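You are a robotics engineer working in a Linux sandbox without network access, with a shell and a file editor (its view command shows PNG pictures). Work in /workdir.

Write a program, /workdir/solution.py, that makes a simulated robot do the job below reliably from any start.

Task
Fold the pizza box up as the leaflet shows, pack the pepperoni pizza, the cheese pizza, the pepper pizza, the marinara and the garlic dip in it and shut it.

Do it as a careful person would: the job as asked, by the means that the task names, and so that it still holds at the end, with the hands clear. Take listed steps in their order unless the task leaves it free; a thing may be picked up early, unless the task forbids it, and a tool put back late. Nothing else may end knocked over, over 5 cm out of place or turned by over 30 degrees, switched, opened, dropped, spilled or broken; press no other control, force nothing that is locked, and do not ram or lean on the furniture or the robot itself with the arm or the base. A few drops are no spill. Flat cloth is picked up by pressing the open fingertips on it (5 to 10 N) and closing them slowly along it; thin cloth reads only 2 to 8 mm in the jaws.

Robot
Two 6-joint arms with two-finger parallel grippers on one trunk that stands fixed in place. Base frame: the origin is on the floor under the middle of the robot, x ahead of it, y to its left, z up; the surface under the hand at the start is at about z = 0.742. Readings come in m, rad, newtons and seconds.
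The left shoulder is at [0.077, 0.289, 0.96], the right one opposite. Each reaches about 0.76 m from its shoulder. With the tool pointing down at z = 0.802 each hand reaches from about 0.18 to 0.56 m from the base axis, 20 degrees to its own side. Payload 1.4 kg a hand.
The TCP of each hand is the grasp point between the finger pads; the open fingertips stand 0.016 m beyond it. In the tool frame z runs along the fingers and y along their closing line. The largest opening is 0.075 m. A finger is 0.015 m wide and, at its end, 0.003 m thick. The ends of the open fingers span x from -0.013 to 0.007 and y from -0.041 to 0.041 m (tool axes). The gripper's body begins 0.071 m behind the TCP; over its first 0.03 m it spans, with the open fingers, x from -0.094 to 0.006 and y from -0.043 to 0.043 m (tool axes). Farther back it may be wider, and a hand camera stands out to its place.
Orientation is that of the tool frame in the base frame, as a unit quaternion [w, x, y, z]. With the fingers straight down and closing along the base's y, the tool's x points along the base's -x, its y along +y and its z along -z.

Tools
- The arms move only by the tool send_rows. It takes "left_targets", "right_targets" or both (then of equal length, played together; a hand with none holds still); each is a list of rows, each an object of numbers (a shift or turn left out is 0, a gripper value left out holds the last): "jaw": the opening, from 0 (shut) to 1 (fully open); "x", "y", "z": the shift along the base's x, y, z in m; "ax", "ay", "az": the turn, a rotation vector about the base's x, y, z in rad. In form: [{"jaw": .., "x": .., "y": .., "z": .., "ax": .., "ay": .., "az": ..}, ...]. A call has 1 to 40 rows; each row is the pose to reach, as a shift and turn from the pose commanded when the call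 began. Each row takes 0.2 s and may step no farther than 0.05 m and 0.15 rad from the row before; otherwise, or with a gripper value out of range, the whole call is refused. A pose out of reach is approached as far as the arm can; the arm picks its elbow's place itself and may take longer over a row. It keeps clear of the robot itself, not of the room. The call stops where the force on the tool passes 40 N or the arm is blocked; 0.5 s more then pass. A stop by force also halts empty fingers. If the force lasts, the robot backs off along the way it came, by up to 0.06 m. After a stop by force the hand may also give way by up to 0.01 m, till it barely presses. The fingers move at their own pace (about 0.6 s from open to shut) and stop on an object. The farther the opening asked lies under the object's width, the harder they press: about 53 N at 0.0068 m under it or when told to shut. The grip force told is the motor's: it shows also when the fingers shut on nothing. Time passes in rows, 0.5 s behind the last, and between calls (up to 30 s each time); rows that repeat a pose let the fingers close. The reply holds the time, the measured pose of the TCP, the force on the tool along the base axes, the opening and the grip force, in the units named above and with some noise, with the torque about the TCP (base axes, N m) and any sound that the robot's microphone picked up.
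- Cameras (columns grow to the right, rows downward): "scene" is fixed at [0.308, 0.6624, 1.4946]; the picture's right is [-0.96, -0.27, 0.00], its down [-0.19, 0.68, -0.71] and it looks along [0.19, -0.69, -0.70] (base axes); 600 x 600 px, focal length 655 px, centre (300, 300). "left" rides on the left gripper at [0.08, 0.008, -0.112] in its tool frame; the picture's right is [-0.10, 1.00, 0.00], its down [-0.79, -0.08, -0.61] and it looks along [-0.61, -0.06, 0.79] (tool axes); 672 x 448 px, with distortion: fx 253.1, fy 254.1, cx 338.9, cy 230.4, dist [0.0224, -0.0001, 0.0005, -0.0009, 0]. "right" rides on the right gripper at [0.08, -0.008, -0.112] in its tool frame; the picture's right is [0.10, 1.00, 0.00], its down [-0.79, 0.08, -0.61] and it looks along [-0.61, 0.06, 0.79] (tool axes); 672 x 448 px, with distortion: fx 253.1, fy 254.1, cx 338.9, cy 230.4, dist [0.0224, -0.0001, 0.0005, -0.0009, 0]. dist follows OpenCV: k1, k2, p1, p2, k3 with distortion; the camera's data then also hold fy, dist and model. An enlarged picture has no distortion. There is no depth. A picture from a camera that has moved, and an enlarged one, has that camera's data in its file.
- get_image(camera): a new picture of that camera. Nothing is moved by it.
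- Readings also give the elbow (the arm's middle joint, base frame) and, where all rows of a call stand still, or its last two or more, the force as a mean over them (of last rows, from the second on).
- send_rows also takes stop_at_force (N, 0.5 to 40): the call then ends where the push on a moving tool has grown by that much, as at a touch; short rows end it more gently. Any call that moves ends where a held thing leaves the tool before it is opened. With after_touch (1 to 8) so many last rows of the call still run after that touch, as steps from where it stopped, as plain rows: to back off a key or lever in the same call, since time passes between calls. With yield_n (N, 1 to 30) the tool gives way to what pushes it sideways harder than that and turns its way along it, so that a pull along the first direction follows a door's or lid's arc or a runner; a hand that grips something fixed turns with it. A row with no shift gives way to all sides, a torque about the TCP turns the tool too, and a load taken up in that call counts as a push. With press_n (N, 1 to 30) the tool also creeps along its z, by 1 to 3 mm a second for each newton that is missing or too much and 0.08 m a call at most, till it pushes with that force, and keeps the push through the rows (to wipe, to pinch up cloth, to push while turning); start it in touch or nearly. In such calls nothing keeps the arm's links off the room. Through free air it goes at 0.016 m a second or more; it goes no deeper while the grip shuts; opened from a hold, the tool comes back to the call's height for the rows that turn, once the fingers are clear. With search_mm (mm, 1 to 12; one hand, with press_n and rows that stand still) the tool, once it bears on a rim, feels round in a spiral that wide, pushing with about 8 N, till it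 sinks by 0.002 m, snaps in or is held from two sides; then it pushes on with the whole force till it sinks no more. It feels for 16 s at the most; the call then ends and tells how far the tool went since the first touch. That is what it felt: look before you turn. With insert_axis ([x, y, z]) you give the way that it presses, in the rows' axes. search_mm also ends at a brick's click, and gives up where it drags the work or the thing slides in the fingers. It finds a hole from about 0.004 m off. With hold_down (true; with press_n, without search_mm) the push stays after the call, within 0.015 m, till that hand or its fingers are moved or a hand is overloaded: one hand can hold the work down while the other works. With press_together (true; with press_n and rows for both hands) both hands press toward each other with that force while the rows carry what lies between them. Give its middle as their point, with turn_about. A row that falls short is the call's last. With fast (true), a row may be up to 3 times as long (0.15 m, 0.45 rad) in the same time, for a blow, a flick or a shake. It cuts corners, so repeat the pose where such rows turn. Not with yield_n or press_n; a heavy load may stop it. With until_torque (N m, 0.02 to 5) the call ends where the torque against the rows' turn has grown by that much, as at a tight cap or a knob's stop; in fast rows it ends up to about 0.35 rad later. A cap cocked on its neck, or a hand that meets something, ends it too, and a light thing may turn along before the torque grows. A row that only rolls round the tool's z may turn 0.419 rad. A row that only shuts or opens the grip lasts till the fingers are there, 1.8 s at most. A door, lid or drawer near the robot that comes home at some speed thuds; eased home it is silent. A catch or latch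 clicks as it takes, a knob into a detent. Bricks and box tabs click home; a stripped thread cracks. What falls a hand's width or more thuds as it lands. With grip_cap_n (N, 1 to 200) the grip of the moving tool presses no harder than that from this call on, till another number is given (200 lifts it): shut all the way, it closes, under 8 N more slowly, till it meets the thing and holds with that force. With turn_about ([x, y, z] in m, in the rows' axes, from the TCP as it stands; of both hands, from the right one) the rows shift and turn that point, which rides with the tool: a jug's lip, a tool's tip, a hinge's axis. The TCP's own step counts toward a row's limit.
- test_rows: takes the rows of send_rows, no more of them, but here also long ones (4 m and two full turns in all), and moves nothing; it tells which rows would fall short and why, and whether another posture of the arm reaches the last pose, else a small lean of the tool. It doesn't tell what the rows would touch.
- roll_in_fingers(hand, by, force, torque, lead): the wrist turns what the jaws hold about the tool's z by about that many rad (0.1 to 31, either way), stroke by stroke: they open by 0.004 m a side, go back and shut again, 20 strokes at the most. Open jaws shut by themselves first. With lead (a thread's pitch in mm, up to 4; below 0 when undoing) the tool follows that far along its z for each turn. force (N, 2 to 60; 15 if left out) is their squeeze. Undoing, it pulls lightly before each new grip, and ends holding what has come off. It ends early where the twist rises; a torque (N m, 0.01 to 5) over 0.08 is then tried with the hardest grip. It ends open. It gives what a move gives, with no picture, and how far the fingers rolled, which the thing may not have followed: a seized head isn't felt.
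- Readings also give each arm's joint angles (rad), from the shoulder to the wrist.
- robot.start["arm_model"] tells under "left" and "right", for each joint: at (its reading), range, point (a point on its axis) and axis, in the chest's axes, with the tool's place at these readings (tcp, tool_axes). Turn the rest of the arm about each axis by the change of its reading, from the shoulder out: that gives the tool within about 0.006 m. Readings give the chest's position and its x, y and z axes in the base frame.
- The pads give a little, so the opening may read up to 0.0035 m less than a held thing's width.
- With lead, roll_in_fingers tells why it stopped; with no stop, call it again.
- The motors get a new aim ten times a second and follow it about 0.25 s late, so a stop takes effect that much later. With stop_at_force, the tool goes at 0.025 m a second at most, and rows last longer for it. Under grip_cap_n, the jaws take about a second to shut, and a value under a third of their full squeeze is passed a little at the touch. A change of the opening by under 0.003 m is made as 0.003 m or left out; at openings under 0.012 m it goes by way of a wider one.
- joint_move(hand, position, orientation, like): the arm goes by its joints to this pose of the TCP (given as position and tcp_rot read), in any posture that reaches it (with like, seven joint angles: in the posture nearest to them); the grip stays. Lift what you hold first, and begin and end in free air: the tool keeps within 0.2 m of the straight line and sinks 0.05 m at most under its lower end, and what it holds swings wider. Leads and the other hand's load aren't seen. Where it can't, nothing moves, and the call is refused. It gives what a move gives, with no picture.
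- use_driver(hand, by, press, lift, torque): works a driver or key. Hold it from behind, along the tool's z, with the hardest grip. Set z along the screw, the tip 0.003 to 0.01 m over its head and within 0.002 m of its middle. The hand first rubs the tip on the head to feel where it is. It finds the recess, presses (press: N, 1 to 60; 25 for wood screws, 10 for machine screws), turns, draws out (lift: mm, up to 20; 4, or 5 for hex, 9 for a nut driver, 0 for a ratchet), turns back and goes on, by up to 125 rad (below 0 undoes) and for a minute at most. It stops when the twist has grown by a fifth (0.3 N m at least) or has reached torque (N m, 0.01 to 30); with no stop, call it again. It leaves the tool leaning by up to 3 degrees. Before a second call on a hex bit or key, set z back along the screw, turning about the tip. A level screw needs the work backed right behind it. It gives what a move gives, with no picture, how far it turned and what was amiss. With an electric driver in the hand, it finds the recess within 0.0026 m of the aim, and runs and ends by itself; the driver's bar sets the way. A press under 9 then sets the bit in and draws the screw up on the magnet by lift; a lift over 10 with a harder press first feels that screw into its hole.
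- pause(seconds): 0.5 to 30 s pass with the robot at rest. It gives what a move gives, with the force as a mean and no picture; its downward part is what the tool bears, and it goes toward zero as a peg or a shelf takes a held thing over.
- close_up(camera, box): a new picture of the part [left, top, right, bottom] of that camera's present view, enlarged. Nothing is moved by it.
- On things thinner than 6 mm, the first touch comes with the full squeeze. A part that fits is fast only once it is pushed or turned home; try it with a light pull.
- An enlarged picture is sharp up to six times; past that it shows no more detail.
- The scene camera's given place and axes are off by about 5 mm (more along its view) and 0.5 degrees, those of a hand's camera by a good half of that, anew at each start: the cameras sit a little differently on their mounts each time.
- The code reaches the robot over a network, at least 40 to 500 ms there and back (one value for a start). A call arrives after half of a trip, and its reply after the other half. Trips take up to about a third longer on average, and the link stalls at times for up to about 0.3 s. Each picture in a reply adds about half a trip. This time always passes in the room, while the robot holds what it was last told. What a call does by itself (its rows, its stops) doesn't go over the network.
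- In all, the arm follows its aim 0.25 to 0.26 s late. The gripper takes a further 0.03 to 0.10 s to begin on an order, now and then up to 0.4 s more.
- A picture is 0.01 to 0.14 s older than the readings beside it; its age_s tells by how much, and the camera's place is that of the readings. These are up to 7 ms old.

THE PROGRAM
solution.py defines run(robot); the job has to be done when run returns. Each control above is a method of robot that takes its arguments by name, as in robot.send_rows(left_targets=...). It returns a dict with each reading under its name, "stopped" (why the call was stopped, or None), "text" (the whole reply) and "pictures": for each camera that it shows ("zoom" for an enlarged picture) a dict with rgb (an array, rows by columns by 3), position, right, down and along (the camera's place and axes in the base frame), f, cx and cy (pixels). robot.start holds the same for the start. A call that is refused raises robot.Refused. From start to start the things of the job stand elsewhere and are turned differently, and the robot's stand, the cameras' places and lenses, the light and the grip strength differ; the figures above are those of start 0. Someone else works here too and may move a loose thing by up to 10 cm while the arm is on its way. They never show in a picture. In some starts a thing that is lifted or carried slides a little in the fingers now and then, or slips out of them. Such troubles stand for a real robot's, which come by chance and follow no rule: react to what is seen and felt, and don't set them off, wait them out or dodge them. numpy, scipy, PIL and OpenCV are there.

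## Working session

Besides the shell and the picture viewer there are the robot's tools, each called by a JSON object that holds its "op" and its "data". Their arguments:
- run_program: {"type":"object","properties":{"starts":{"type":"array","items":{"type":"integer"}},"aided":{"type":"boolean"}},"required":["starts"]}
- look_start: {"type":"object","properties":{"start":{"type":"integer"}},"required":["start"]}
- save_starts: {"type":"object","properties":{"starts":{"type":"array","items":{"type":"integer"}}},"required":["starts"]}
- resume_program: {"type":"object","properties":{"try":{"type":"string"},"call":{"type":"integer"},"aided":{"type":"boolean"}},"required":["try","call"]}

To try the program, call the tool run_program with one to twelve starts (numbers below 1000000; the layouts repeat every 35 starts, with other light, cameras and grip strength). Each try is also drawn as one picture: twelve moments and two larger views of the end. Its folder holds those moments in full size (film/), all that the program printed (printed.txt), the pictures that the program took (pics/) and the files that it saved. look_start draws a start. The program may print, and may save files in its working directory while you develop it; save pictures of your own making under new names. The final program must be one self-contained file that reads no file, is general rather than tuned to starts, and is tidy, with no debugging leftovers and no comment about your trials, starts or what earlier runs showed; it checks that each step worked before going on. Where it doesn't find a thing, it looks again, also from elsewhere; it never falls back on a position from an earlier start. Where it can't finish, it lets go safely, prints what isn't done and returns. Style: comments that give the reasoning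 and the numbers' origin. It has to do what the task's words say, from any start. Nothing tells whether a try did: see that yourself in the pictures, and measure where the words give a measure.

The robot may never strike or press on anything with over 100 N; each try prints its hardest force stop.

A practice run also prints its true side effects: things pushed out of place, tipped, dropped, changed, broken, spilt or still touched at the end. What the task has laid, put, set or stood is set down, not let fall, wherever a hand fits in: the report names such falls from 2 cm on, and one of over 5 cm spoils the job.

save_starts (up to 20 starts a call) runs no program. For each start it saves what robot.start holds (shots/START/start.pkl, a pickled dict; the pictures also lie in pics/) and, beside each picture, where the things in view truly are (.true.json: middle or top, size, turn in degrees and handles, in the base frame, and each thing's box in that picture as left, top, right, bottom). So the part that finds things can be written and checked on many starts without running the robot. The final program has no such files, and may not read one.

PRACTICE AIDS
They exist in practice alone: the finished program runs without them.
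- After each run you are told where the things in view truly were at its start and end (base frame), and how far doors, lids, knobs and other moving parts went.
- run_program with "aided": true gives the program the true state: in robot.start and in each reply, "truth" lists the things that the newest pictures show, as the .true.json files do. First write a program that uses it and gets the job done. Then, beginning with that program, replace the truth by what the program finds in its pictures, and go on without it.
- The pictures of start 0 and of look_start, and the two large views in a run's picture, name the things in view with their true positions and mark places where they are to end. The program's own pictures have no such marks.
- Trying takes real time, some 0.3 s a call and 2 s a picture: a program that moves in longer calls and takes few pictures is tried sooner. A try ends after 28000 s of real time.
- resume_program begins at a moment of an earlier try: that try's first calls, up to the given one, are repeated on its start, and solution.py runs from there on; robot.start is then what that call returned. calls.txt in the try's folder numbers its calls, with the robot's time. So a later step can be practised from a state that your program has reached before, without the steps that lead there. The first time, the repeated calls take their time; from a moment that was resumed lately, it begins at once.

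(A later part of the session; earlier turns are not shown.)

```bash
cd /workdir && cat src/04_solids.py src/05_view.py src/06_belief.py
```

```text
# ---------------------------------------------------------------------------------------------
# Convex solids, to tell what a camera can see and what a hand would meet.
# ---------------------------------------------------------------------------------------------

def solid(corners):
    """The planes (n, d) of the corners' hull: n . x + d < 0 inside."""
    return np.unique(ConvexHull(corners).equations.round(5), axis=0)


def lofted(*layers):
    """Corners in the tool frame, from layers (height over the fingertips, x from, to, y from, to)."""
    return np.array([(x, y, TIP[2] - h) for h, x0, x1, y0, y1 in layers for x in (x0, x1) for y in (y0, y1)])


# The gripper as measured in pictures from the side. A finger is a triangular plate: its edge on
# the camera's side is straight, the other slants at 45 degrees.
FINGER_PARTS = [lofted((0, -4.5, 6.5, 0, 2.2), (28, -32, 7, 0, 6.8)),
                lofted((28, -32, 7, 0, 6.8), (55, -62, 7, 1, 18.5)),
                lofted((55, -62, 7, 1, 18.5), (66, -94, 7, 2, 23.5), (83, -94, 7, 2, 23.5))]
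HAND_PARTS = [lofted((77, -94, 7, -43, 43), (105, -94, 7, -43, 43)),
              lofted((105, -72, -16, -28, 28), (210, -72, -16, -28, 28)),
              lofted((133, -16, 75, -12, 12), (143, -16, 75, -12, 12)),
              lofted((123, 72, 100, -20, 20), (153, 72, 100, -20, 20))]
FINGER_SOLIDS = {s: [solid(part * [1, s, 1]) for part in FINGER_PARTS] for s in (1, -1)}
HAND_SOLIDS = [solid(part) for part in HAND_PARTS]
PANEL_SOLIDS = [solid([(x, y, z) for x, y in panel[3] for z in (-CARD / 2, CARD / 2)]) for panel in PANELS.values()]


def wireframe(parts, spacing=14):
    """Points along the edges of eight-cornered parts."""
    return np.unique(np.vstack([np.linspace(part[i], part[i | bit], 2 + int(np.linalg.norm(part[i] - part[i | bit]) / spacing))
                                for part in parts for i in range(8) for bit in (1, 2, 4)]).round(2), axis=0)


FINGER_POINTS, HAND_POINTS = wireframe(FINGER_PARTS), wireframe(HAND_PARTS, 25)


def hand_points(gap):
    finger = FINGER_POINTS + (0, gap / 2, 0)
    return np.r_[finger, finger * (1, -1, 1), HAND_POINTS]


def block(low, high):
    return np.c_[np.r_[np.eye(3), -np.eye(3)], np.r_[-np.asarray(high, float), low]]


def hand_solids(tool, gap, with_camera=True):
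    """(pose, planes) of a gripper's parts."""
    parts = [(tool @ pose((0, s * gap / 2, 0)), planes) for s in (1, -1) for planes in FINGER_SOLIDS[s]]
    return parts + [(tool, planes) for planes in HAND_SOLIDS[:4 if with_camera else 2]]


def link_solids(points, axes):
    """(pose, planes) of square beams round an arm's links and its wrist motor."""
    wrist = points[5] + axes[5] * ((points[4] - points[5]) @ axes[5])
    parts = []
    for first, last, across in ((points[1], points[2], axes[1]), (points[2], points[3], axes[1]),
                                (points[3], wrist, axes[1]), (wrist, wrist + 60 * unit(points[4] - wrist), axes[1])):
        along = unit(last - first)
        frame = pose(first, np.c_[along, across, np.cross(along, across)])
        parts.append((frame, block((-40, -42, -42), (np.linalg.norm(last - first) + 40, 42, 42))))
    return parts


def hides(frame, planes, eye, points, margin):
    """Which of the lines from the eye to the points pass through a solid grown by a margin."""
    normals = planes[:, :3] @ frame[:3, :3].T
    gap = (eye - frame[:3, 3]) @ normals.T + planes[:, 3] - margin
    rate = (points - eye) @ normals.T
    crossing = -gap / np.where(np.abs(rate) < 1e-9, 1e-9, rate)
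    enter = np.where(rate <= -1e-9, crossing, 0).max(1, initial=0)
    leave = np.where(rate > -1e-9, crossing, 1).min(1, initial=1)
    return enter < leave

def distance_to(solids):
    """A function that tells how near any of its points comes to any of the (pose, planes)."""
    planes = np.vstack([planes @ inverse(frame) for frame, planes in solids])
    firsts = np.cumsum([0] + [len(planes) for _, planes in solids[:-1]])
    return lambda points: np.maximum.reduceat(points @ planes[:, :3].T + planes[:, 3], firsts, axis=1).min()



# ---------------------------------------------------------------------------------------------
# Pictures.
# ---------------------------------------------------------------------------------------------

class View:
    """A picture with its lens, its stated pose and its edges."""

    NORMAL_WEIGHT = 20.0    # a radian between two edges counts as so many pixels

    def __init__(self, camera, picture):
        self.camera = camera
        self.rgb = np.asarray(picture["rgb"])
        self.size = np.array(self.rgb.shape[1::-1])
        self.focal = np.array([picture["f"], picture.get("fy", picture["f"])])
        self.centre = np.array([picture["cx"], picture["cy"]]) - 0.5
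        self.distortion = picture.get("dist", [0] * 5)
        axes = np.c_[picture["right"], picture["down"], picture["along"]]
        self.stated = pose(1000 * np.array(picture["position"]), turn(rotvec(axes)))
        self.find_edges()

    def project(self, points):
        """Pixels of points in the camera's frame."""
        flat = points[..., :2] / np.maximum(points[..., 2:], 1)
        radius2 = np.minimum(np.sum(flat ** 2, -1, keepdims=True), 4)
        k1, k2, p1, p2, _ = self.distortion
        skew = np.array([p2, p1])
        bent = flat * (1 + k1 * radius2 + k2 * radius2 ** 2 + 2 * (flat @ skew)[..., None]) + radius2 * skew
        return bent * self.focal + self.centre

    def within(self, pixels, margin=3):
        return np.all((pixels > margin) & (pixels < self.size - 1 - margin), -1)

    def find_edges(self):
        """Edges with normals that point off the card.

        The darkest colour channel, less the excess of green, is high on white card and low on
        the table, on the card's brown cut faces and on anything coloured.
        """
        image = cv2.GaussianBlur(self.rgb.astype(np.float32), (0, 0), 0.8)
        green = np.maximum(image[..., 1] - (image[..., 0] + image[..., 2]) / 2, 0)
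        white = np.log(np.maximum(image.min(2) - green, 0) + 60)
        gx, gy = cv2.Sobel(white, -1, 1, 0) / 8, cv2.Sobel(white, -1, 0, 1) / 8
        rows, columns = np.nonzero(cv2.Canny(np.int16(gx * 1e4), np.int16(gy * 1e4), 120, 240, L2gradient=True))
        normals = -unit(np.c_[gx[rows, columns], gy[rows, columns]])
        pixels = np.c_[columns, rows].astype(float)
        before, peak, after = (map_coordinates(np.hypot(gx, gy), (pixels + k * normals).T[::-1], order=1,
                                               mode="nearest") for k in (-1, 0, 1))
        offset = 0.5 * (before - after) / np.minimum(before - 2 * peak + after, -1e-6)
        self.edges = pixels + normals * np.clip(offset, -0.7, 0.7)[:, None]
        self.tree = cKDTree(np.c_[self.edges, self.NORMAL_WEIGHT * normals])

    def nearest(self, pixels, normals, reach):
        """Distance across to the nearest edge of like direction, and whether one is in reach."""
        normals = np.broadcast_to(normals, pixels.shape)
        distance, index = self.tree.query(np.concatenate([pixels, self.NORMAL_WEIGHT * normals], -1),
                                          distance_upper_bound=reach)
        found = np.isfinite(distance)
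        across = np.sum((self.edges[np.where(found, index, 0)] - pixels) * normals, -1)
        return np.where(found, across, 0), found

    def fingertip(self, guess):
        """The top of the dark finger that rises to about this pixel, or None."""
        half, zoom = 22, 4
        patch = cv2.getRectSubPix(self.rgb.max(2), (2 * half + 1, 2 * half + 1), tuple(map(float, guess)))
        patch = cv2.resize(patch, None, fx=zoom, fy=zoom, interpolation=cv2.INTER_CUBIC)
        dark, light = np.percentile(patch[-zoom * 3:], 10), np.percentile(patch[:zoom * half], 40)
        _, labels = cv2.connectedComponents(np.uint8(patch < (dark + light) / 2))
        rows, columns = np.nonzero(labels == labels[-1, np.argmin(patch[-1])])
        if light < dark + 40 or rows.min() < zoom:
            return None
        top = np.array([columns[rows < rows.min() + 1.5 * zoom].mean() + 0.5, rows.min()])
        return guess + top / zoom - 0.5 - half


# ---------------------------------------------------------------------------------------------
# One Kalman filter for the box's pose, its crease angles, and the errors of arms and cameras.
# The box itself is the calibration target: every picture of it also tells where that hand is.
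# ---------------------------------------------------------------------------------------------

def small_motion(values):
    """The pose for a shift (mm) and a rotation vector (degrees)."""
    return pose(values[:3], turn(np.radians(values[3:])))


def twists(frame):
    """(velocity at the origin, spin) for a mm along, and a degree about, each axis of a frame."""
    axes = frame[:3, :3].T
    return np.r_[np.c_[axes, np.zeros((3, 3))], hinge_twists(frame[:3, 3], axes)]


def hinge_twists(points, axes):
    return np.radians(np.c_[np.cross(points, axes), axes])


class Belief:
    # Standard deviations (mm, degrees) before anything has been seen, after the robot's data.
    # "play" is what the model leaves out; it is drawn anew for each picture.
    ARM_SPREAD = {"joints": [1.2, 1.2, 1.2, 3, 2, 2], "foot": [8, 4, 3, 0.8, 0.8, 0.1],
                  "mount": [3, 3, 3, 0.3, 0.3, 0.3], "play": [0.5, 0.5, 0.5, 0.2, 0.2, 0.2]}
    WRIST_SAG = 0.0075    # degrees that the wrist's hinge gives per mm of the hand's overhang

    def __init__(self, start, chains):
        self.chains, self.reading = chains, start
        spread = {"box": [15, 15, 8, 0.01, 0.01, 3], "scene": [5, 5, 10, 0.5, 0.5, 0.5]}
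        spread.update({name: [0.01] for name in CREASES})
        spread.update({(hand, name): values for hand in HANDS for name, values in self.ARM_SPREAD.items()})
        ends = np.cumsum([len(values) for values in spread.values()])
        self.part = {name: np.arange(end - len(values), end) for (name, values), end in zip(spread.items(), ends)}
        self.state = np.zeros(ends[-1])
        self.covariance = np.diag(np.concatenate(list(spread.values())) ** 2.0)

    def __getitem__(self, name):
        values = self.state[self.part[name]]
        return values if len(values) > 1 else values[0]

    def spread(self, name):
        return np.sqrt(self.covariance[self.part[name], self.part[name]]).squeeze()

    def loosen(self, name, spread):
        self.covariance[self.part[name], self.part[name]] += np.square(spread)

    def assume(self, name, value, spread):
        """Forget what was known about a part of the state."""
        self.state[self.part[name]] = value
        self.covariance[self.part[name]] = self.covariance[:, self.part[name]] = 0
        self.loosen(name, spread)

    def vague(self):
        return [name for name in CREASES if self.spread(name) > 8]

    def box_may_slide(self, distance):
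        self.loosen("box", [distance, distance, 0, 0, 0, distance / 2])

    @property
    def box(self):
        x, y, z, roll, pitch, yaw = self["box"]
        return pose((x, y, z), turn(np.radians([roll, pitch, 0])) @ rz(yaw))

    @property
    def angles(self):
        return {name: self[name] for name in CREASES}

    def panels(self, changes):
        """Each panel's pose, were some crease angles or the box's pose different."""
        box = changes.get("box", self.box)
        return {name: box @ frame for name, frame in panel_poses({**self.angles, **changes}).items()}

    def joints(self, hand):
        return self.chains[hand].solve(read_pose(self.reading, hand))    # finer than their own readings

    def gap(self, hand):
        return 1000 * self.reading[hand + "_finger_gap"]

    def offsets(self, hand, joints):
        """By how much the joints truly stand beyond their readings."""
        offsets = self[hand, "joints"]
        offsets[3] += self.WRIST_SAG * (74 + 56 * np.sin(joints[4])) * np.sin(joints[1:4].sum())
        return np.radians(offsets)

    def foot(self, hand):
        """The motion that takes an arm's base from its stated pose to its true one."""
        point = self.chains[hand].points[0]
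        return pose(point) @ small_motion(self[hand, "foot"]) @ pose(-point)

    def tool_at(self, hand, joints):
        """The tool's true pose at these joint readings."""
        return self.foot(hand) @ self.chains[hand].forward(joints + self.offsets(hand, joints))[0]

    def joints_for(self, hand, tool):
        joints = self.chains[hand].solve(inverse(self.foot(hand)) @ tool)
        return joints - self.offsets(hand, joints - self.offsets(hand, joints))

    def tool(self, hand):
        return self.tool_at(hand, self.joints(hand))

    def camera(self, view):
        """The true pose of a view's camera, and its twist for each entry of the state."""
        slopes, hand = np.zeros((len(self.state), 6)), view.camera
        if hand == "scene":
            slopes[self.part["scene"]] = twists(view.stated)
            return view.stated @ small_motion(self["scene"]), slopes
        tool = self.tool(hand) @ small_motion(self[hand, "play"])
        camera = tool @ self.mount(view)
        _, points, axes = self.chains[hand].forward(self.joints(hand))
        for name, rows in (("joints", hinge_twists(points, axes)), ("foot", twists(pose(points[0]))),
                           ("mount", twists(camera)), ("play", twists(tool))):
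            slopes[self.part[hand, name]] = rows
        return camera, slopes

    def mount(self, view):
        return inverse(read_pose(self.reading, view.camera)) @ view.stated @ small_motion(self[view.camera, "mount"])

    def measure(self, slopes, errors, spread):
        gain = self.covariance @ slopes.T @ np.linalg.inv(slopes @ self.covariance @ slopes.T
                                                          + spread ** 2 * np.eye(len(errors)))
        self.state = self.state + gain @ errors
        self.covariance = self.covariance - gain @ slopes @ self.covariance

    def see_fingertips(self, view):
        """Find a hand camera's mount from its own fingertips. Tells whether they were seen."""
        apex = self.gap(view.camera) / 2 + 1.7    # half a fingertip's thickness outside the gap
        tips = apply(inverse(self.mount(view)), [(6, apex, 15.5), (6, -apex, 15.5)])
        expected = view.project(tips)
        seen = [view.fingertip(pixel) for pixel in expected]
        if any(pixel is None for pixel in seen):
            return False
        slopes, errors = np.zeros((4, len(self.state))), (seen - expected).ravel()
        slopes[:, self.part[view.camera, "mount"]] = np.transpose(
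            [(view.project(apply(small_motion(-0.1 * step), tips)) - expected).ravel() / 0.1 for step in np.eye(6)])
        if errors @ np.linalg.solve(slopes @ self.covariance @ slopes.T + 0.25 * np.eye(4), errors) > 20:
            return False
        self.measure(slopes, errors, 0.5)
        return True

    def arm_solids(self, hand, joints=None):
        joints = self.joints(hand) if joints is None else joints
        links = link_solids(*self.chains[hand].forward(joints)[1:])
        return hand_solids(self.tool_at(hand, joints), self.gap(hand)) + links

    def robot_solids(self, camera):
        """The parts of the robot that may hide things from a camera."""
        solids = [(np.eye(4), block((-200, -400, 745), (145, 400, 865)))]
        for hand in HANDS:
            solids += hand_solids(self.tool(hand), self.gap(hand), False) if hand == camera else self.arm_solids(hand)
        return solids

    def outline(self, view, index, solids=None):
        """These points of the cut edges as a view should show them; with solids, only the visible ones."""
        camera, slopes = self.camera(view)
        eye, to_camera = camera[:3, 3], inverse(camera)
        frames = np.array(list(self.panels({}).values()))
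        frame = frames[EDGE_PANEL[index]]
        points = np.einsum("nij,nj->ni", frame[:, :3, :3], EDGE_POINT[index]) + frame[:, :3, 3]
        outward = np.einsum("nij,nj->ni", frame[:, :3, :3], EDGE_NORMAL[index])
        facing = np.sum(unit(eye - points) * frame[:, :3, 2], 1)
        face = frame[:, :3, 2] * np.sign(facing)[:, None]
        points = points + face * CARD / 2    # the rim of the face that is turned to the camera
        local = apply(to_camera, points)
        pixels = view.project(local)
        along = view.project(apply(to_camera, points + np.cross(face, outward))) - pixels
        normals = unit(along[:, ::-1] * [-1, 1])
        keep = np.ones(len(index), bool)
        if solids is not None:
            keep = (local[:, 2] > 25) & view.within(pixels)
            lifted = points + 0.3 * face + 0.3 * outward
            for blocker, planes, margin in ([(*pair, 0) for pair in zip(frames, PANEL_SOLIDS)]
                                            + [(*pair, 3) for pair in solids]):
                keep[keep] = ~hides(blocker, planes, eye, lifted[keep], margin)
        return Outline(index[keep], points[keep], local[keep], pixels[keep], normals[keep],
                       np.minimum(np.linalg.norm(along[keep], axis=1), 1), camera, slopes, frames)

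    def edge_slopes(self, view, line):
        """Pixels that each edge point moves across its edge, per unit of each entry of the state."""
        gradient = np.transpose([np.sum((view.project(line.local + 0.1 * step) - line.pixels) * line.normals, 1) / 0.1
                                 for step in np.eye(3)]) @ line.camera[:3, :3].T
        wrench = np.c_[gradient, np.cross(line.points, gradient)]
        slopes = -wrench @ line.slopes.T
        slopes[:, self.part["box"]] = wrench @ twists(pose(self["box"][:3])).T
        for number, (name, (_, point, axis, _)) in enumerate(PANELS.items()):
            if name != "base":
                frame = line.frames[number]
                twist = hinge_twists(apply(frame, [(*point, 0)]), [frame[:3, :3] @ (*axis, 0)])
                slopes[:, self.part[name]] = wrench @ twist.T * CARRIES[number, EDGE_PANEL[line.index]][:, None]
        return slopes

    def support(self, view, line, blur=1.5):
        """For each edge point, from 0 to 1, how well the picture bears it out."""
        across, found = view.nearest(line.pixels, line.normals, 2 * blur + 4)
        return found * np.exp(-0.5 * (across / blur) ** 2)

    def evidence(self, view, line, blur=1.5):
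        """Edges that are seen count for a pose, those that are missing count against it."""
        return np.sum(line.weights * (self.support(view, line, blur) - 0.3))

    def sweep_crease(self, view, name, solids):
        """Try a crease at all angles, with a mild liking for the expected one, and keep the best."""
        expected, spread, scores = self[name], self.spread(name), {}
        for angle in range(-9, 150, 3):
            self.state[self.part[name]] = angle
            line = self.outline(view, np.flatnonzero(carried_edges(name)), solids)
            scores[angle] = self.evidence(view, line, 3) - abs(angle - expected) / spread
        self.state[self.part[name]] = max(scores, key=scores.get)

    def refine(self, view, edges, prior, stiffness, solids):
        """Draw the state onto the picture's edges, by Gauss-Newton steps that trust ever less."""
        for round_, blur in enumerate((8, 5, 3, 2, 1.5, 1.2, 1.2)):
            line = self.outline(view, edges, solids) if round_ in (0, 3, 5) else self.outline(view, line.index)
            across, found = view.nearest(line.pixels, line.normals, 2.5 * blur + 4)
            # Neighbouring points err together, so each counts as if it were 1.5 px off at least.
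            weights = line.weights * found / (1 + (across / blur) ** 2) ** 2 / max(blur, 1.5) ** 2
            slopes = self.edge_slopes(view, line)
            information = stiffness + slopes.T @ (slopes * weights[:, None])
            self.state = self.state + np.linalg.solve(
                information, slopes.T @ (weights * across) - stiffness @ (self.state - prior))
        change = self.state - prior
        score = self.evidence(view, self.outline(view, edges, solids)) - 0.5 * change @ stiffness @ change
        return score, self.state, information

    def see_box(self, view):
        """Take a picture in. Returns the share of the expected edges that it shows.

        First the parts of the box whose shape is known are fitted. Then each crease whose angle
        is vague is sought by itself; it stays vague unless its own edges are plainly seen.
        """
        for hand in HANDS:
            self.assume((hand, "play"), 0, self.ARM_SPREAD["play"])
        prior, stiffness = self.state.copy(), np.linalg.inv(self.covariance)
        solids = self.robot_solids(view.camera)
        vague = self.vague()
        edges = np.flatnonzero(~carried_edges(*vague))
        line = self.outline(view, edges, solids)
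        if line.weights.sum() < 10:
            return 0.0
        # Edges only draw from nearby, so start from the most promising of many random states too.
        draws = np.random.default_rng(0).standard_normal((600, len(prior))) @ np.linalg.cholesky(self.covariance).T
        for name in vague:
            draws[:, self.part[name]] = 0
        some = slice(None, None, 1 + len(line.index) // 120)
        shifts = draws @ self.edge_slopes(view, line)[some].T
        across, found = view.nearest(line.pixels[some] + shifts[..., None] * line.normals[some], line.normals[some], 12)
        promise = (found * np.exp(-0.5 * (across / 5) ** 2)) @ line.weights[some]
        results = []
        for self.state in [prior, *(prior + draws[np.argsort(-promise)[:3]])]:
            results.append(self.refine(view, edges, prior, stiffness, solids))
        _, self.state, information = max(results, key=lambda result: result[0])
        line = self.outline(view, edges, solids)
        share = line.weights @ self.support(view, line) / max(line.weights.sum(), 10)
        if share < 0.4:
            self.state = prior
            return share
        for name in list(vague):
            others = [other for other in vague if other != name]
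            if any(carries(other, name) for other in others):
                continue
            before = self.state.copy()
            self.sweep_crease(view, name, solids)
            _, _, sharper = self.refine(view, np.flatnonzero(~carried_edges(*others)), prior, stiffness, solids)
            own = self.outline(view, np.flatnonzero(carried_edges(name) & ~carried_edges(*others)), solids)
            if own.weights @ (self.support(view, own) - 0.45) > 2:
                vague, information = others, sharper
            else:
                self.state = before
        self.covariance = np.linalg.inv(information)
        self.covariance = (self.covariance + self.covariance.T) / 2
        return share


Outline = namedtuple("Outline", "index points local pixels normals weights camera slopes frames")
```

```bash
cd /workdir && cat src/07_find.py src/08_motion.py
```

```text
# ---------------------------------------------------------------------------------------------
# Finding things on the table, in pictures redrawn as seen from above.
# ---------------------------------------------------------------------------------------------

def from_above(belief, view, xs, ys, height):
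    """A view's colours over a level grid (rows along x), and where the robot doesn't hide them."""
    camera, _ = belief.camera(view)
    points = np.stack([*np.meshgrid(xs, ys, indexing="ij"), np.full((len(xs), len(ys)), height)], -1)
    local = apply(inverse(camera), points)
    pixels = view.project(local).astype(np.float32)
    coarse = points[::3, ::3]
    hidden = np.zeros(coarse.shape[:2], np.uint8)
    for frame, planes in belief.robot_solids(view.camera):
        hidden |= hides(frame, planes, camera[:3, 3], coarse.reshape(-1, 3), 3).reshape(hidden.shape)
    hidden = np.repeat(np.repeat(hidden, 3, 0), 3, 1)[:len(xs), :len(ys)]
    colours = cv2.remap(view.rgb, pixels, None, cv2.INTER_LINEAR).astype(np.float32)
    return colours, view.within(pixels) & (local[..., 2] > 25) & (hidden == 0)


def find_blank(belief, view):
    """Rough x, y and yaw of the flat blank: the best match of its shape with what is white."""
    step = 3.0
    xs, ys = np.arange(-50, 1000, step), np.arange(-600, 400, step)
    colours, seen = from_above(belief, view, xs, ys, belief["box"][2])
    green = colours[..., 1] - (colours[..., 0] + colours[..., 2]) / 2
    table = seen & (green > 0.06 * colours[..., 1]) & (colours[..., 1] >= colours[..., 0])
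    level = np.median(colours[table].min(1)) if table.any() else 120
    white = seen & ~table & (colours.min(2) > level) & (colours.min(2) > 0.75 * colours.max(2))
    evidence = np.float32(white) - np.float32(seen & ~white) * np.where(table, 1, 0.3).astype(np.float32)
    origin, best = np.array([90, 90]), (-np.inf,)
    for yaw in range(-30, 31, 2):
        shape = np.zeros((215, 180), np.uint8)
        for _, _, _, outline in PANELS.values():
            corners = np.array(outline) @ rz(yaw)[:2, :2].T / step + origin
            cv2.fillConvexPoly(shape, np.int32(corners[:, ::-1].round()), 1)
        # Card inside the outline and none in a band of 2 cm round it.
        template = 2 * np.float32(shape) - cv2.dilate(shape, np.ones((15, 15)))
        _, score, _, (column, row) = cv2.minMaxLoc(cv2.matchTemplate(evidence, template, cv2.TM_CCORR))
        best = max(best, (score, xs[row + origin[0]], ys[column + origin[1]], yaw))
    return best[1:]

# ---------------------------------------------------------------------------------------------
# Moving. The joints are springs with friction, so the command has to lead the wanted path by
# the friction's dead band, and a push is made by leading it farther still.
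# ---------------------------------------------------------------------------------------------

OPEN = 75.0
DOWN = np.diag([-1.0, 1.0, -1.0])    # fingers down, closing along y, camera toward the robot
DEAD_BAND = np.radians([0.27, 0.6, 0.52, 0.42, 0.42, 0.42])    # lag of each joint in free moves
STIFFNESS = np.array([80.0, 80, 80, 10, 10, 10])               # N m per rad
OTHER = {"left": "right", "right": "left"}

# One pose on a path: the tool's true pose, the opening, the fingertips' push (N) and twist (N m),
# whether the jaws squeeze what holds them that far apart, and the crease angles that differ by then.
NO_PUSH = np.zeros(6)
Step = namedtuple("Step", "tool gap push squeeze folds", defaults=[NO_PUSH, False, {}])


def fingers_at(frame, point, rotation=np.eye(3), gap=0.0, push=(0, 0, 0), **more):
    """The step that has the middle of the fingertips at a point of a frame, turned from straight down."""
    return Step(frame @ pose(point, rotation @ DOWN) @ pose(-TIP), gap, np.r_[frame[:3, :3] @ push, 0, 0, 0], **more)


def drawn_back(step, distance):
    return step._replace(tool=step.tool @ pose((0, 0, -distance)), push=NO_PUSH)


def raised(step, height):
    return step._replace(tool=pose((0, 0, height)) @ step.tool, push=NO_PUSH)


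def bearing_on(step, point, force):
    """The step with a push and twist that amount to this force at a point of what is held."""
    return step._replace(push=np.r_[force, np.cross(point - apply(step.tool, TIP), force) / 1000])


def blend(first, last, share):
    return last._replace(tool=between(first.tool, last.tool, share), gap=first.gap + share * (last.gap - first.gap),
                         push=first.push + share * (last.push - first.push))


def rows_between(first, last, speed):
    """How many rows of 0.2 s it takes; a radian counts as 200 mm and a newton as 2 mm."""
    way = max(np.linalg.norm(last.tool[:3, 3] - first.tool[:3, 3]), abs(last.gap - first.gap) / 2,
              200 * np.linalg.norm(rotvec(last.tool[:3, :3] @ first.tool[:3, :3].T)),
              2 * np.linalg.norm(last.push - first.push))
    return max(1, int(np.ceil(way / min(0.2 * speed, 24))))


class Trouble(Exception):
    """A step of the job didn't work."""


class Arm:
    """Turns paths of the true tool into the rows of one hand."""

    def __init__(self, hand, belief):
        self.hand, self.belief, self.chain = hand, belief, belief.chains[hand]
        self.step = Step(belief.tool(hand), belief.gap(hand))
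        self.take_over()

    def take_over(self):
        """Go on from where the arm is."""
        self.command = read_pose(self.belief.reading, self.hand)
        self.joints = self.belief.joints(self.hand)
        self.heading = np.zeros(6)    # from -1 to 1: the way that each joint last went
        self.step = self.step._replace(tool=self.belief.tool(self.hand), push=NO_PUSH)

    def aimed(self):
        """The present step, with the tool where the newest calibration puts it."""
        return self.step._replace(tool=self.belief.tool_at(self.hand, self.joints), folds={})

    def advance(self, step):
        """The pose to command for the next step."""
        joints = self.belief.joints_for(self.hand, step.tool)
        self.heading = np.clip(self.heading + (joints - self.joints) / np.radians(0.15), -1, 1)
        self.joints, self.step = joints, step
        tool, points, axes = self.chain.forward(joints)
        torque = np.cross(axes, apply(tool, TIP) - points) @ step.push[:3] / 1000 + axes @ step.push[3:]
        return self.chain.forward(self.chain.within(joints + self.heading * DEAD_BAND + torque / STIFFNESS))[0]

    def lag(self):
        """From the fingertips to where they should be."""
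        return apply(self.step.tool, TIP) - apply(self.belief.tool(self.hand), TIP)

    def push_for(self, shift):
        """The push that bends the arm by this much at the fingertips."""
        tool, points, axes = self.chain.forward(self.joints)
        levers = np.cross(axes, apply(tool, TIP) - points)
        return np.linalg.solve(levers.T / STIFFNESS @ levers / 1000 + 0.5 * np.eye(3), shift)

    def rows(self, steps):
        origin, rows = self.command, []
        for step in steps:
            target = self.advance(step)
            size = max(np.linalg.norm(target[:3, 3] - self.command[:3, 3]) / 49,    # a row's limits
                       np.linalg.norm(rotvec(target[:3, :3] @ self.command[:3, :3].T)) / 0.148)
            self.command = between(self.command, target, 1 / max(size, 1))
            values = np.r_[(self.command[:3, 3] - origin[:3, 3]) / 1000, rotvec(self.command[:3, :3] @ origin[:3, :3].T),
                           0 if step.squeeze else np.clip(step.gap / OPEN, 0, 1)]
            rows.append(dict(zip(("x", "y", "z", "ax", "ay", "az", "jaw"), values.tolist())))
        return rows


class Planner:
    """Rates the paths of one hand by the room that they leave."""

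    # The robot refuses to bring a hand nearer to its trunk than this.
    TRUNK = staticmethod(distance_to([(np.eye(4), block((-200, -450, 0), (168, 450, 868)))]
                                     + [(pose((60, y, 0)), block((-85, -85, 0), (85, 85, 1020))) for y in (300, -300)]))

    def __init__(self, cell, hand, touching=(), other_joints=(None,)):
        self.belief, self.hand, self.chain = cell.belief, hand, cell.belief.chains[hand]
        self.other = distance_to([part for joints in other_joints for part in self.belief.arm_solids(OTHER[hand], joints)])
        self.clutter = distance_to(cell.clutter)
        self.apart = np.array([name not in touching for name in PANELS])
        self.boxes = {}

    def card(self, folds):
        """The distance to the panels that are not to be touched, and the points of their edges."""
        key = tuple((name, np.asarray(value).tobytes()) for name, value in folds.items())
        if key not in self.boxes:
            frames = np.array(list(self.belief.panels(folds).values()))
            edges = np.einsum("nij,nj->ni", frames[EDGE_PANEL, :3, :3], EDGE_POINT) + frames[EDGE_PANEL, :3, 3]
            solids = [pair for pair, apart in zip(zip(frames, PANEL_SOLIDS), self.apart) if apart]
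            self.boxes[key] = distance_to(solids), edges[self.apart[EDGE_PANEL]]
        return self.boxes[key]

    def cost(self, step, wanted=5.0):
        """0 where there is room on all sides, and infinite where the robot couldn't go."""
        joints = self.belief.joints_for(self.hand, step.tool)
        local = hand_points(step.gap)
        points = apply(step.tool, local)
        _, _, elbow, wrist, motor, _ = self.chain.forward(joints)[1]
        links = np.r_[np.linspace(elbow, wrist, 6), [motor]]
        robot = min(self.TRUNK(points), self.TRUNK(links) - 45, self.other(points) - 15, self.other(links) - 60)
        if robot < 0:
            return np.inf
        to_panels, edges = self.card(step.folds)
        card = min(to_panels(points), distance_to(hand_solids(step.tool, step.gap))(edges))
        table = points[local[:, 2] < -10, 2].min() - self.belief["box"][2]
        shortfalls = (wanted - card, wanted - table, (15 - robot) / 5, (wanted - self.clutter(points)) / 4)
        return np.sum(np.maximum(shortfalls, 0) ** 2)

    def best(self, options, wanted=5.0):
        """Of (dislike, steps, result), the least sum of dislike and worst step, and its result."""
        ranked = []
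        for dislike, steps, result in options:
            room = min(self.chain.room(self.belief.joints_for(self.hand, step.tool)) for step in steps)
            if room > 1.5:
                ranked.append((dislike + max(8 - room, 0) ** 2 / 4, steps, result))
        least, chosen = np.inf, None
        for dislike, steps, result in sorted(ranked, key=lambda entry: entry[0]):
            worst = 0
            for step in steps:
                if dislike + worst < least:
                    worst = max(worst, self.cost(step, wanted))
            if dislike + worst < least:
                least, chosen = dislike + worst, result
        return least, chosen


class Cell:
    """The robot with what it knows of the table."""

    TABLE_GUESS = 742.0    # from the task; the true height is found by the cameras

    def __init__(self, robot):
        self.robot = robot
        self.belief = Belief(robot.start, {hand: Chain(robot.start, hand) for hand in HANDS})
        self.belief.state[self.belief.part["box"][2]] = self.TABLE_GUESS
        self.arms = {hand: Arm(hand, self.belief) for hand in HANDS}
        self.scene = View("scene", robot.start["pictures"]["scene"])
        self.lane = None    # the blank's first pose: the strip of table along it is known to be clear

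    @property
    def clutter(self):
        """Beside the lane lie other things, none taller than the box's walls."""
        return [(self.lane, block((-300, y, -50), (500, y + 500, height))) for y, height in ((165, 30), (-655, 50))]

    def move(self, hand, steps, speed=120, rest=0, **options):
        """Take a hand through a list of steps at about this speed (mm/s), then rest so many rows."""
        arm, fine = self.arms[hand], []
        for first, last in zip([arm.aimed(), *steps], steps):
            count = rows_between(first, last, speed)
            fine += [blend(first, last, (row + 1) / count) for row in range(count)]
        fine += fine[-1:] * rest
        if min(arm.chain.room(self.belief.joints_for(hand, step.tool)) for step in fine) < -3:
            raise Trouble(f"a path is out of the {hand} arm's reach")
        while fine:
            rows = arm.rows(fine[:40])
            reply = self.belief.reading = self.robot.send_rows(**{hand + "_targets": rows}, **options)
            done = len(rows)
            if reply["stopped"]:
                arm.take_over()
                row = re.search(r"row (\d+)", reply["stopped"])
                # Card that turns between the jaws lets them close, which the robot takes for a loss.
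                if not (row and "left the tool" in reply["stopped"]):
                    raise Trouble(reply["stopped"])
                done = max(1, int(row[1]))
            fine = fine[done:]

    def work(self, hand, steps, stride=6, most=12, **options):
        """Go through steps against an unknown resistance, adding the push that the lag calls for."""
        arm, extra = self.arms[hand], np.zeros(6)
        for first, last in zip([arm.aimed(), *steps], steps):
            count = int(np.ceil(np.linalg.norm(last.tool[:3, 3] - first.tool[:3, 3]) / stride + 0.1))
            for row in range(count):
                step = blend(first, last, (row + 1) / count)
                for _ in range(3):
                    self.move(hand, [step._replace(push=step.push + extra)], speed=50, **options)
                    extra[:3] += 0.7 * arm.push_for(arm.lag())
                    extra *= most / max(np.linalg.norm(extra), most)
                    if np.linalg.norm(arm.lag()) < 4:
                        break
            show(self,hand,f'work {arm.step.push[:3]}')

    def go(self, hand, goal):
        """Take a hand through free air, along its joints, leaning the arm back as far as is needed."""
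        arm, belief = self.arms[hand], self.belief
        first, last = arm.joints, belief.joints_for(hand, goal.tool)
        options = []
        for lift, spread in itertools.product((0, 6, 12, 20, 30, 42), (0, 20)):
            swerve = np.radians([-spread, -lift, 0, 0, 0, 0])
            corners = [first, first + swerve * (0, 1, 1, 1, 1, 1), (first + last) / 2 + swerve,
                       last + swerve * (0, 1, 1, 1, 1, 1), last]
            path = [joints for a, b in zip(corners, corners[1:])
                    for joints in np.linspace(a, b, 1 + int(np.ceil(np.linalg.norm((b - a) * (2, 2, 2, 1, 1, 1)) / 0.3)))[1:]]
            steps = [goal._replace(tool=belief.tool_at(hand, joints), folds={}) for joints in path[:-1]] + [goal]
            options.append((0.1 * (lift + spread), steps, steps))
        _, steps = Planner(self, hand).best(options, wanted=15)
        if steps is None:
            raise Trouble(f"the {hand} arm finds no way")
        self.move(hand, steps, rest=1)

    def parking(self, hand):
        side = 1 if hand == "left" else -1
        return fingers_at(np.eye(4), (330, side * 380, self.TABLE_GUESS + 170), ry(-15), gap=40)

    def park(self, hand):
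        goal = self.parking(hand)
        if np.linalg.norm(self.belief.tool(hand)[:3, 3] - goal.tool[:3, 3]) > 40:
            self.go(hand, goal)

    def choose(self, options, touching=(), hands=HANDS):
        """The best hand and path, the other hand being parked.

        The options are (dislike, function that makes a path's parts from the present belief).
        """
        options = [(dislike, [step for part in make() for step in part], make) for dislike, make in options]
        found = []
        for hand in hands:
            parked = self.belief.joints_for(OTHER[hand], self.parking(OTHER[hand]).tool)
            found.append((*Planner(self, hand, touching, [parked]).best(options), hand))
        cost, make, hand = min(found, key=lambda entry: entry[0])
        if make is None:
            raise Trouble("no arm can get there")
        note('chose',hand,f'{cost:.1f}',make.func.__name__,brief(make.args[1:]))
        return hand, make

    def reach_for(self, options, touching=(), hands=HANDS):
        """Go to the start of the best path and look. Gives the hand, and the path as it should then be."""
        hand, make = self.choose(options, touching, hands)
        self.park(OTHER[hand])
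        self.go(hand, make()[0][0])
        self.belief.box_may_slide(3)
        self.look(hand)
        return hand, make()

    def wait(self, seconds):
        while seconds > 0:
            self.belief.reading = self.robot.pause(seconds=float(np.clip(seconds, 0.5, 30)))
            seconds -= 30

    def picture(self, camera):
        return View(camera, self.robot.get_image(camera=camera)["pictures"][camera])

    def close_up(self, point, radius):
        """The scene camera's enlarged picture of a ball round a point."""
        scene = self.scene
        local = apply(inverse(scene.stated), point)
        half = min(scene.focal[0] * radius / local[2], scene.size[0] / 2)
        middle = np.clip(scene.project(local), half, scene.size - half)
        box = [int(value) for value in (*(middle - half), *(middle + half))]
        return View("scene", self.robot.close_up(camera="scene", box=box)["pictures"]["zoom"])

    def look(self, *cameras):
        """Update the belief from new pictures. Returns the best share of edges that were found."""
        shares = []
        for camera in cameras:
            if camera == "scene":
                view = self.close_up(apply(self.belief.box, (40, 0, 20)), 260)
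            else:
                view = self.picture(camera)
            shares.append(self.belief.see_box(view))
        return max(shares)

    def tip(self, hand, finger=0):
        """Where a fingertip is in the box's frame."""
        tip = TIP + (0, finger * self.belief.gap(hand) / 2, 0)
        return apply(inverse(self.belief.box) @ self.belief.tool(hand), tip)
```

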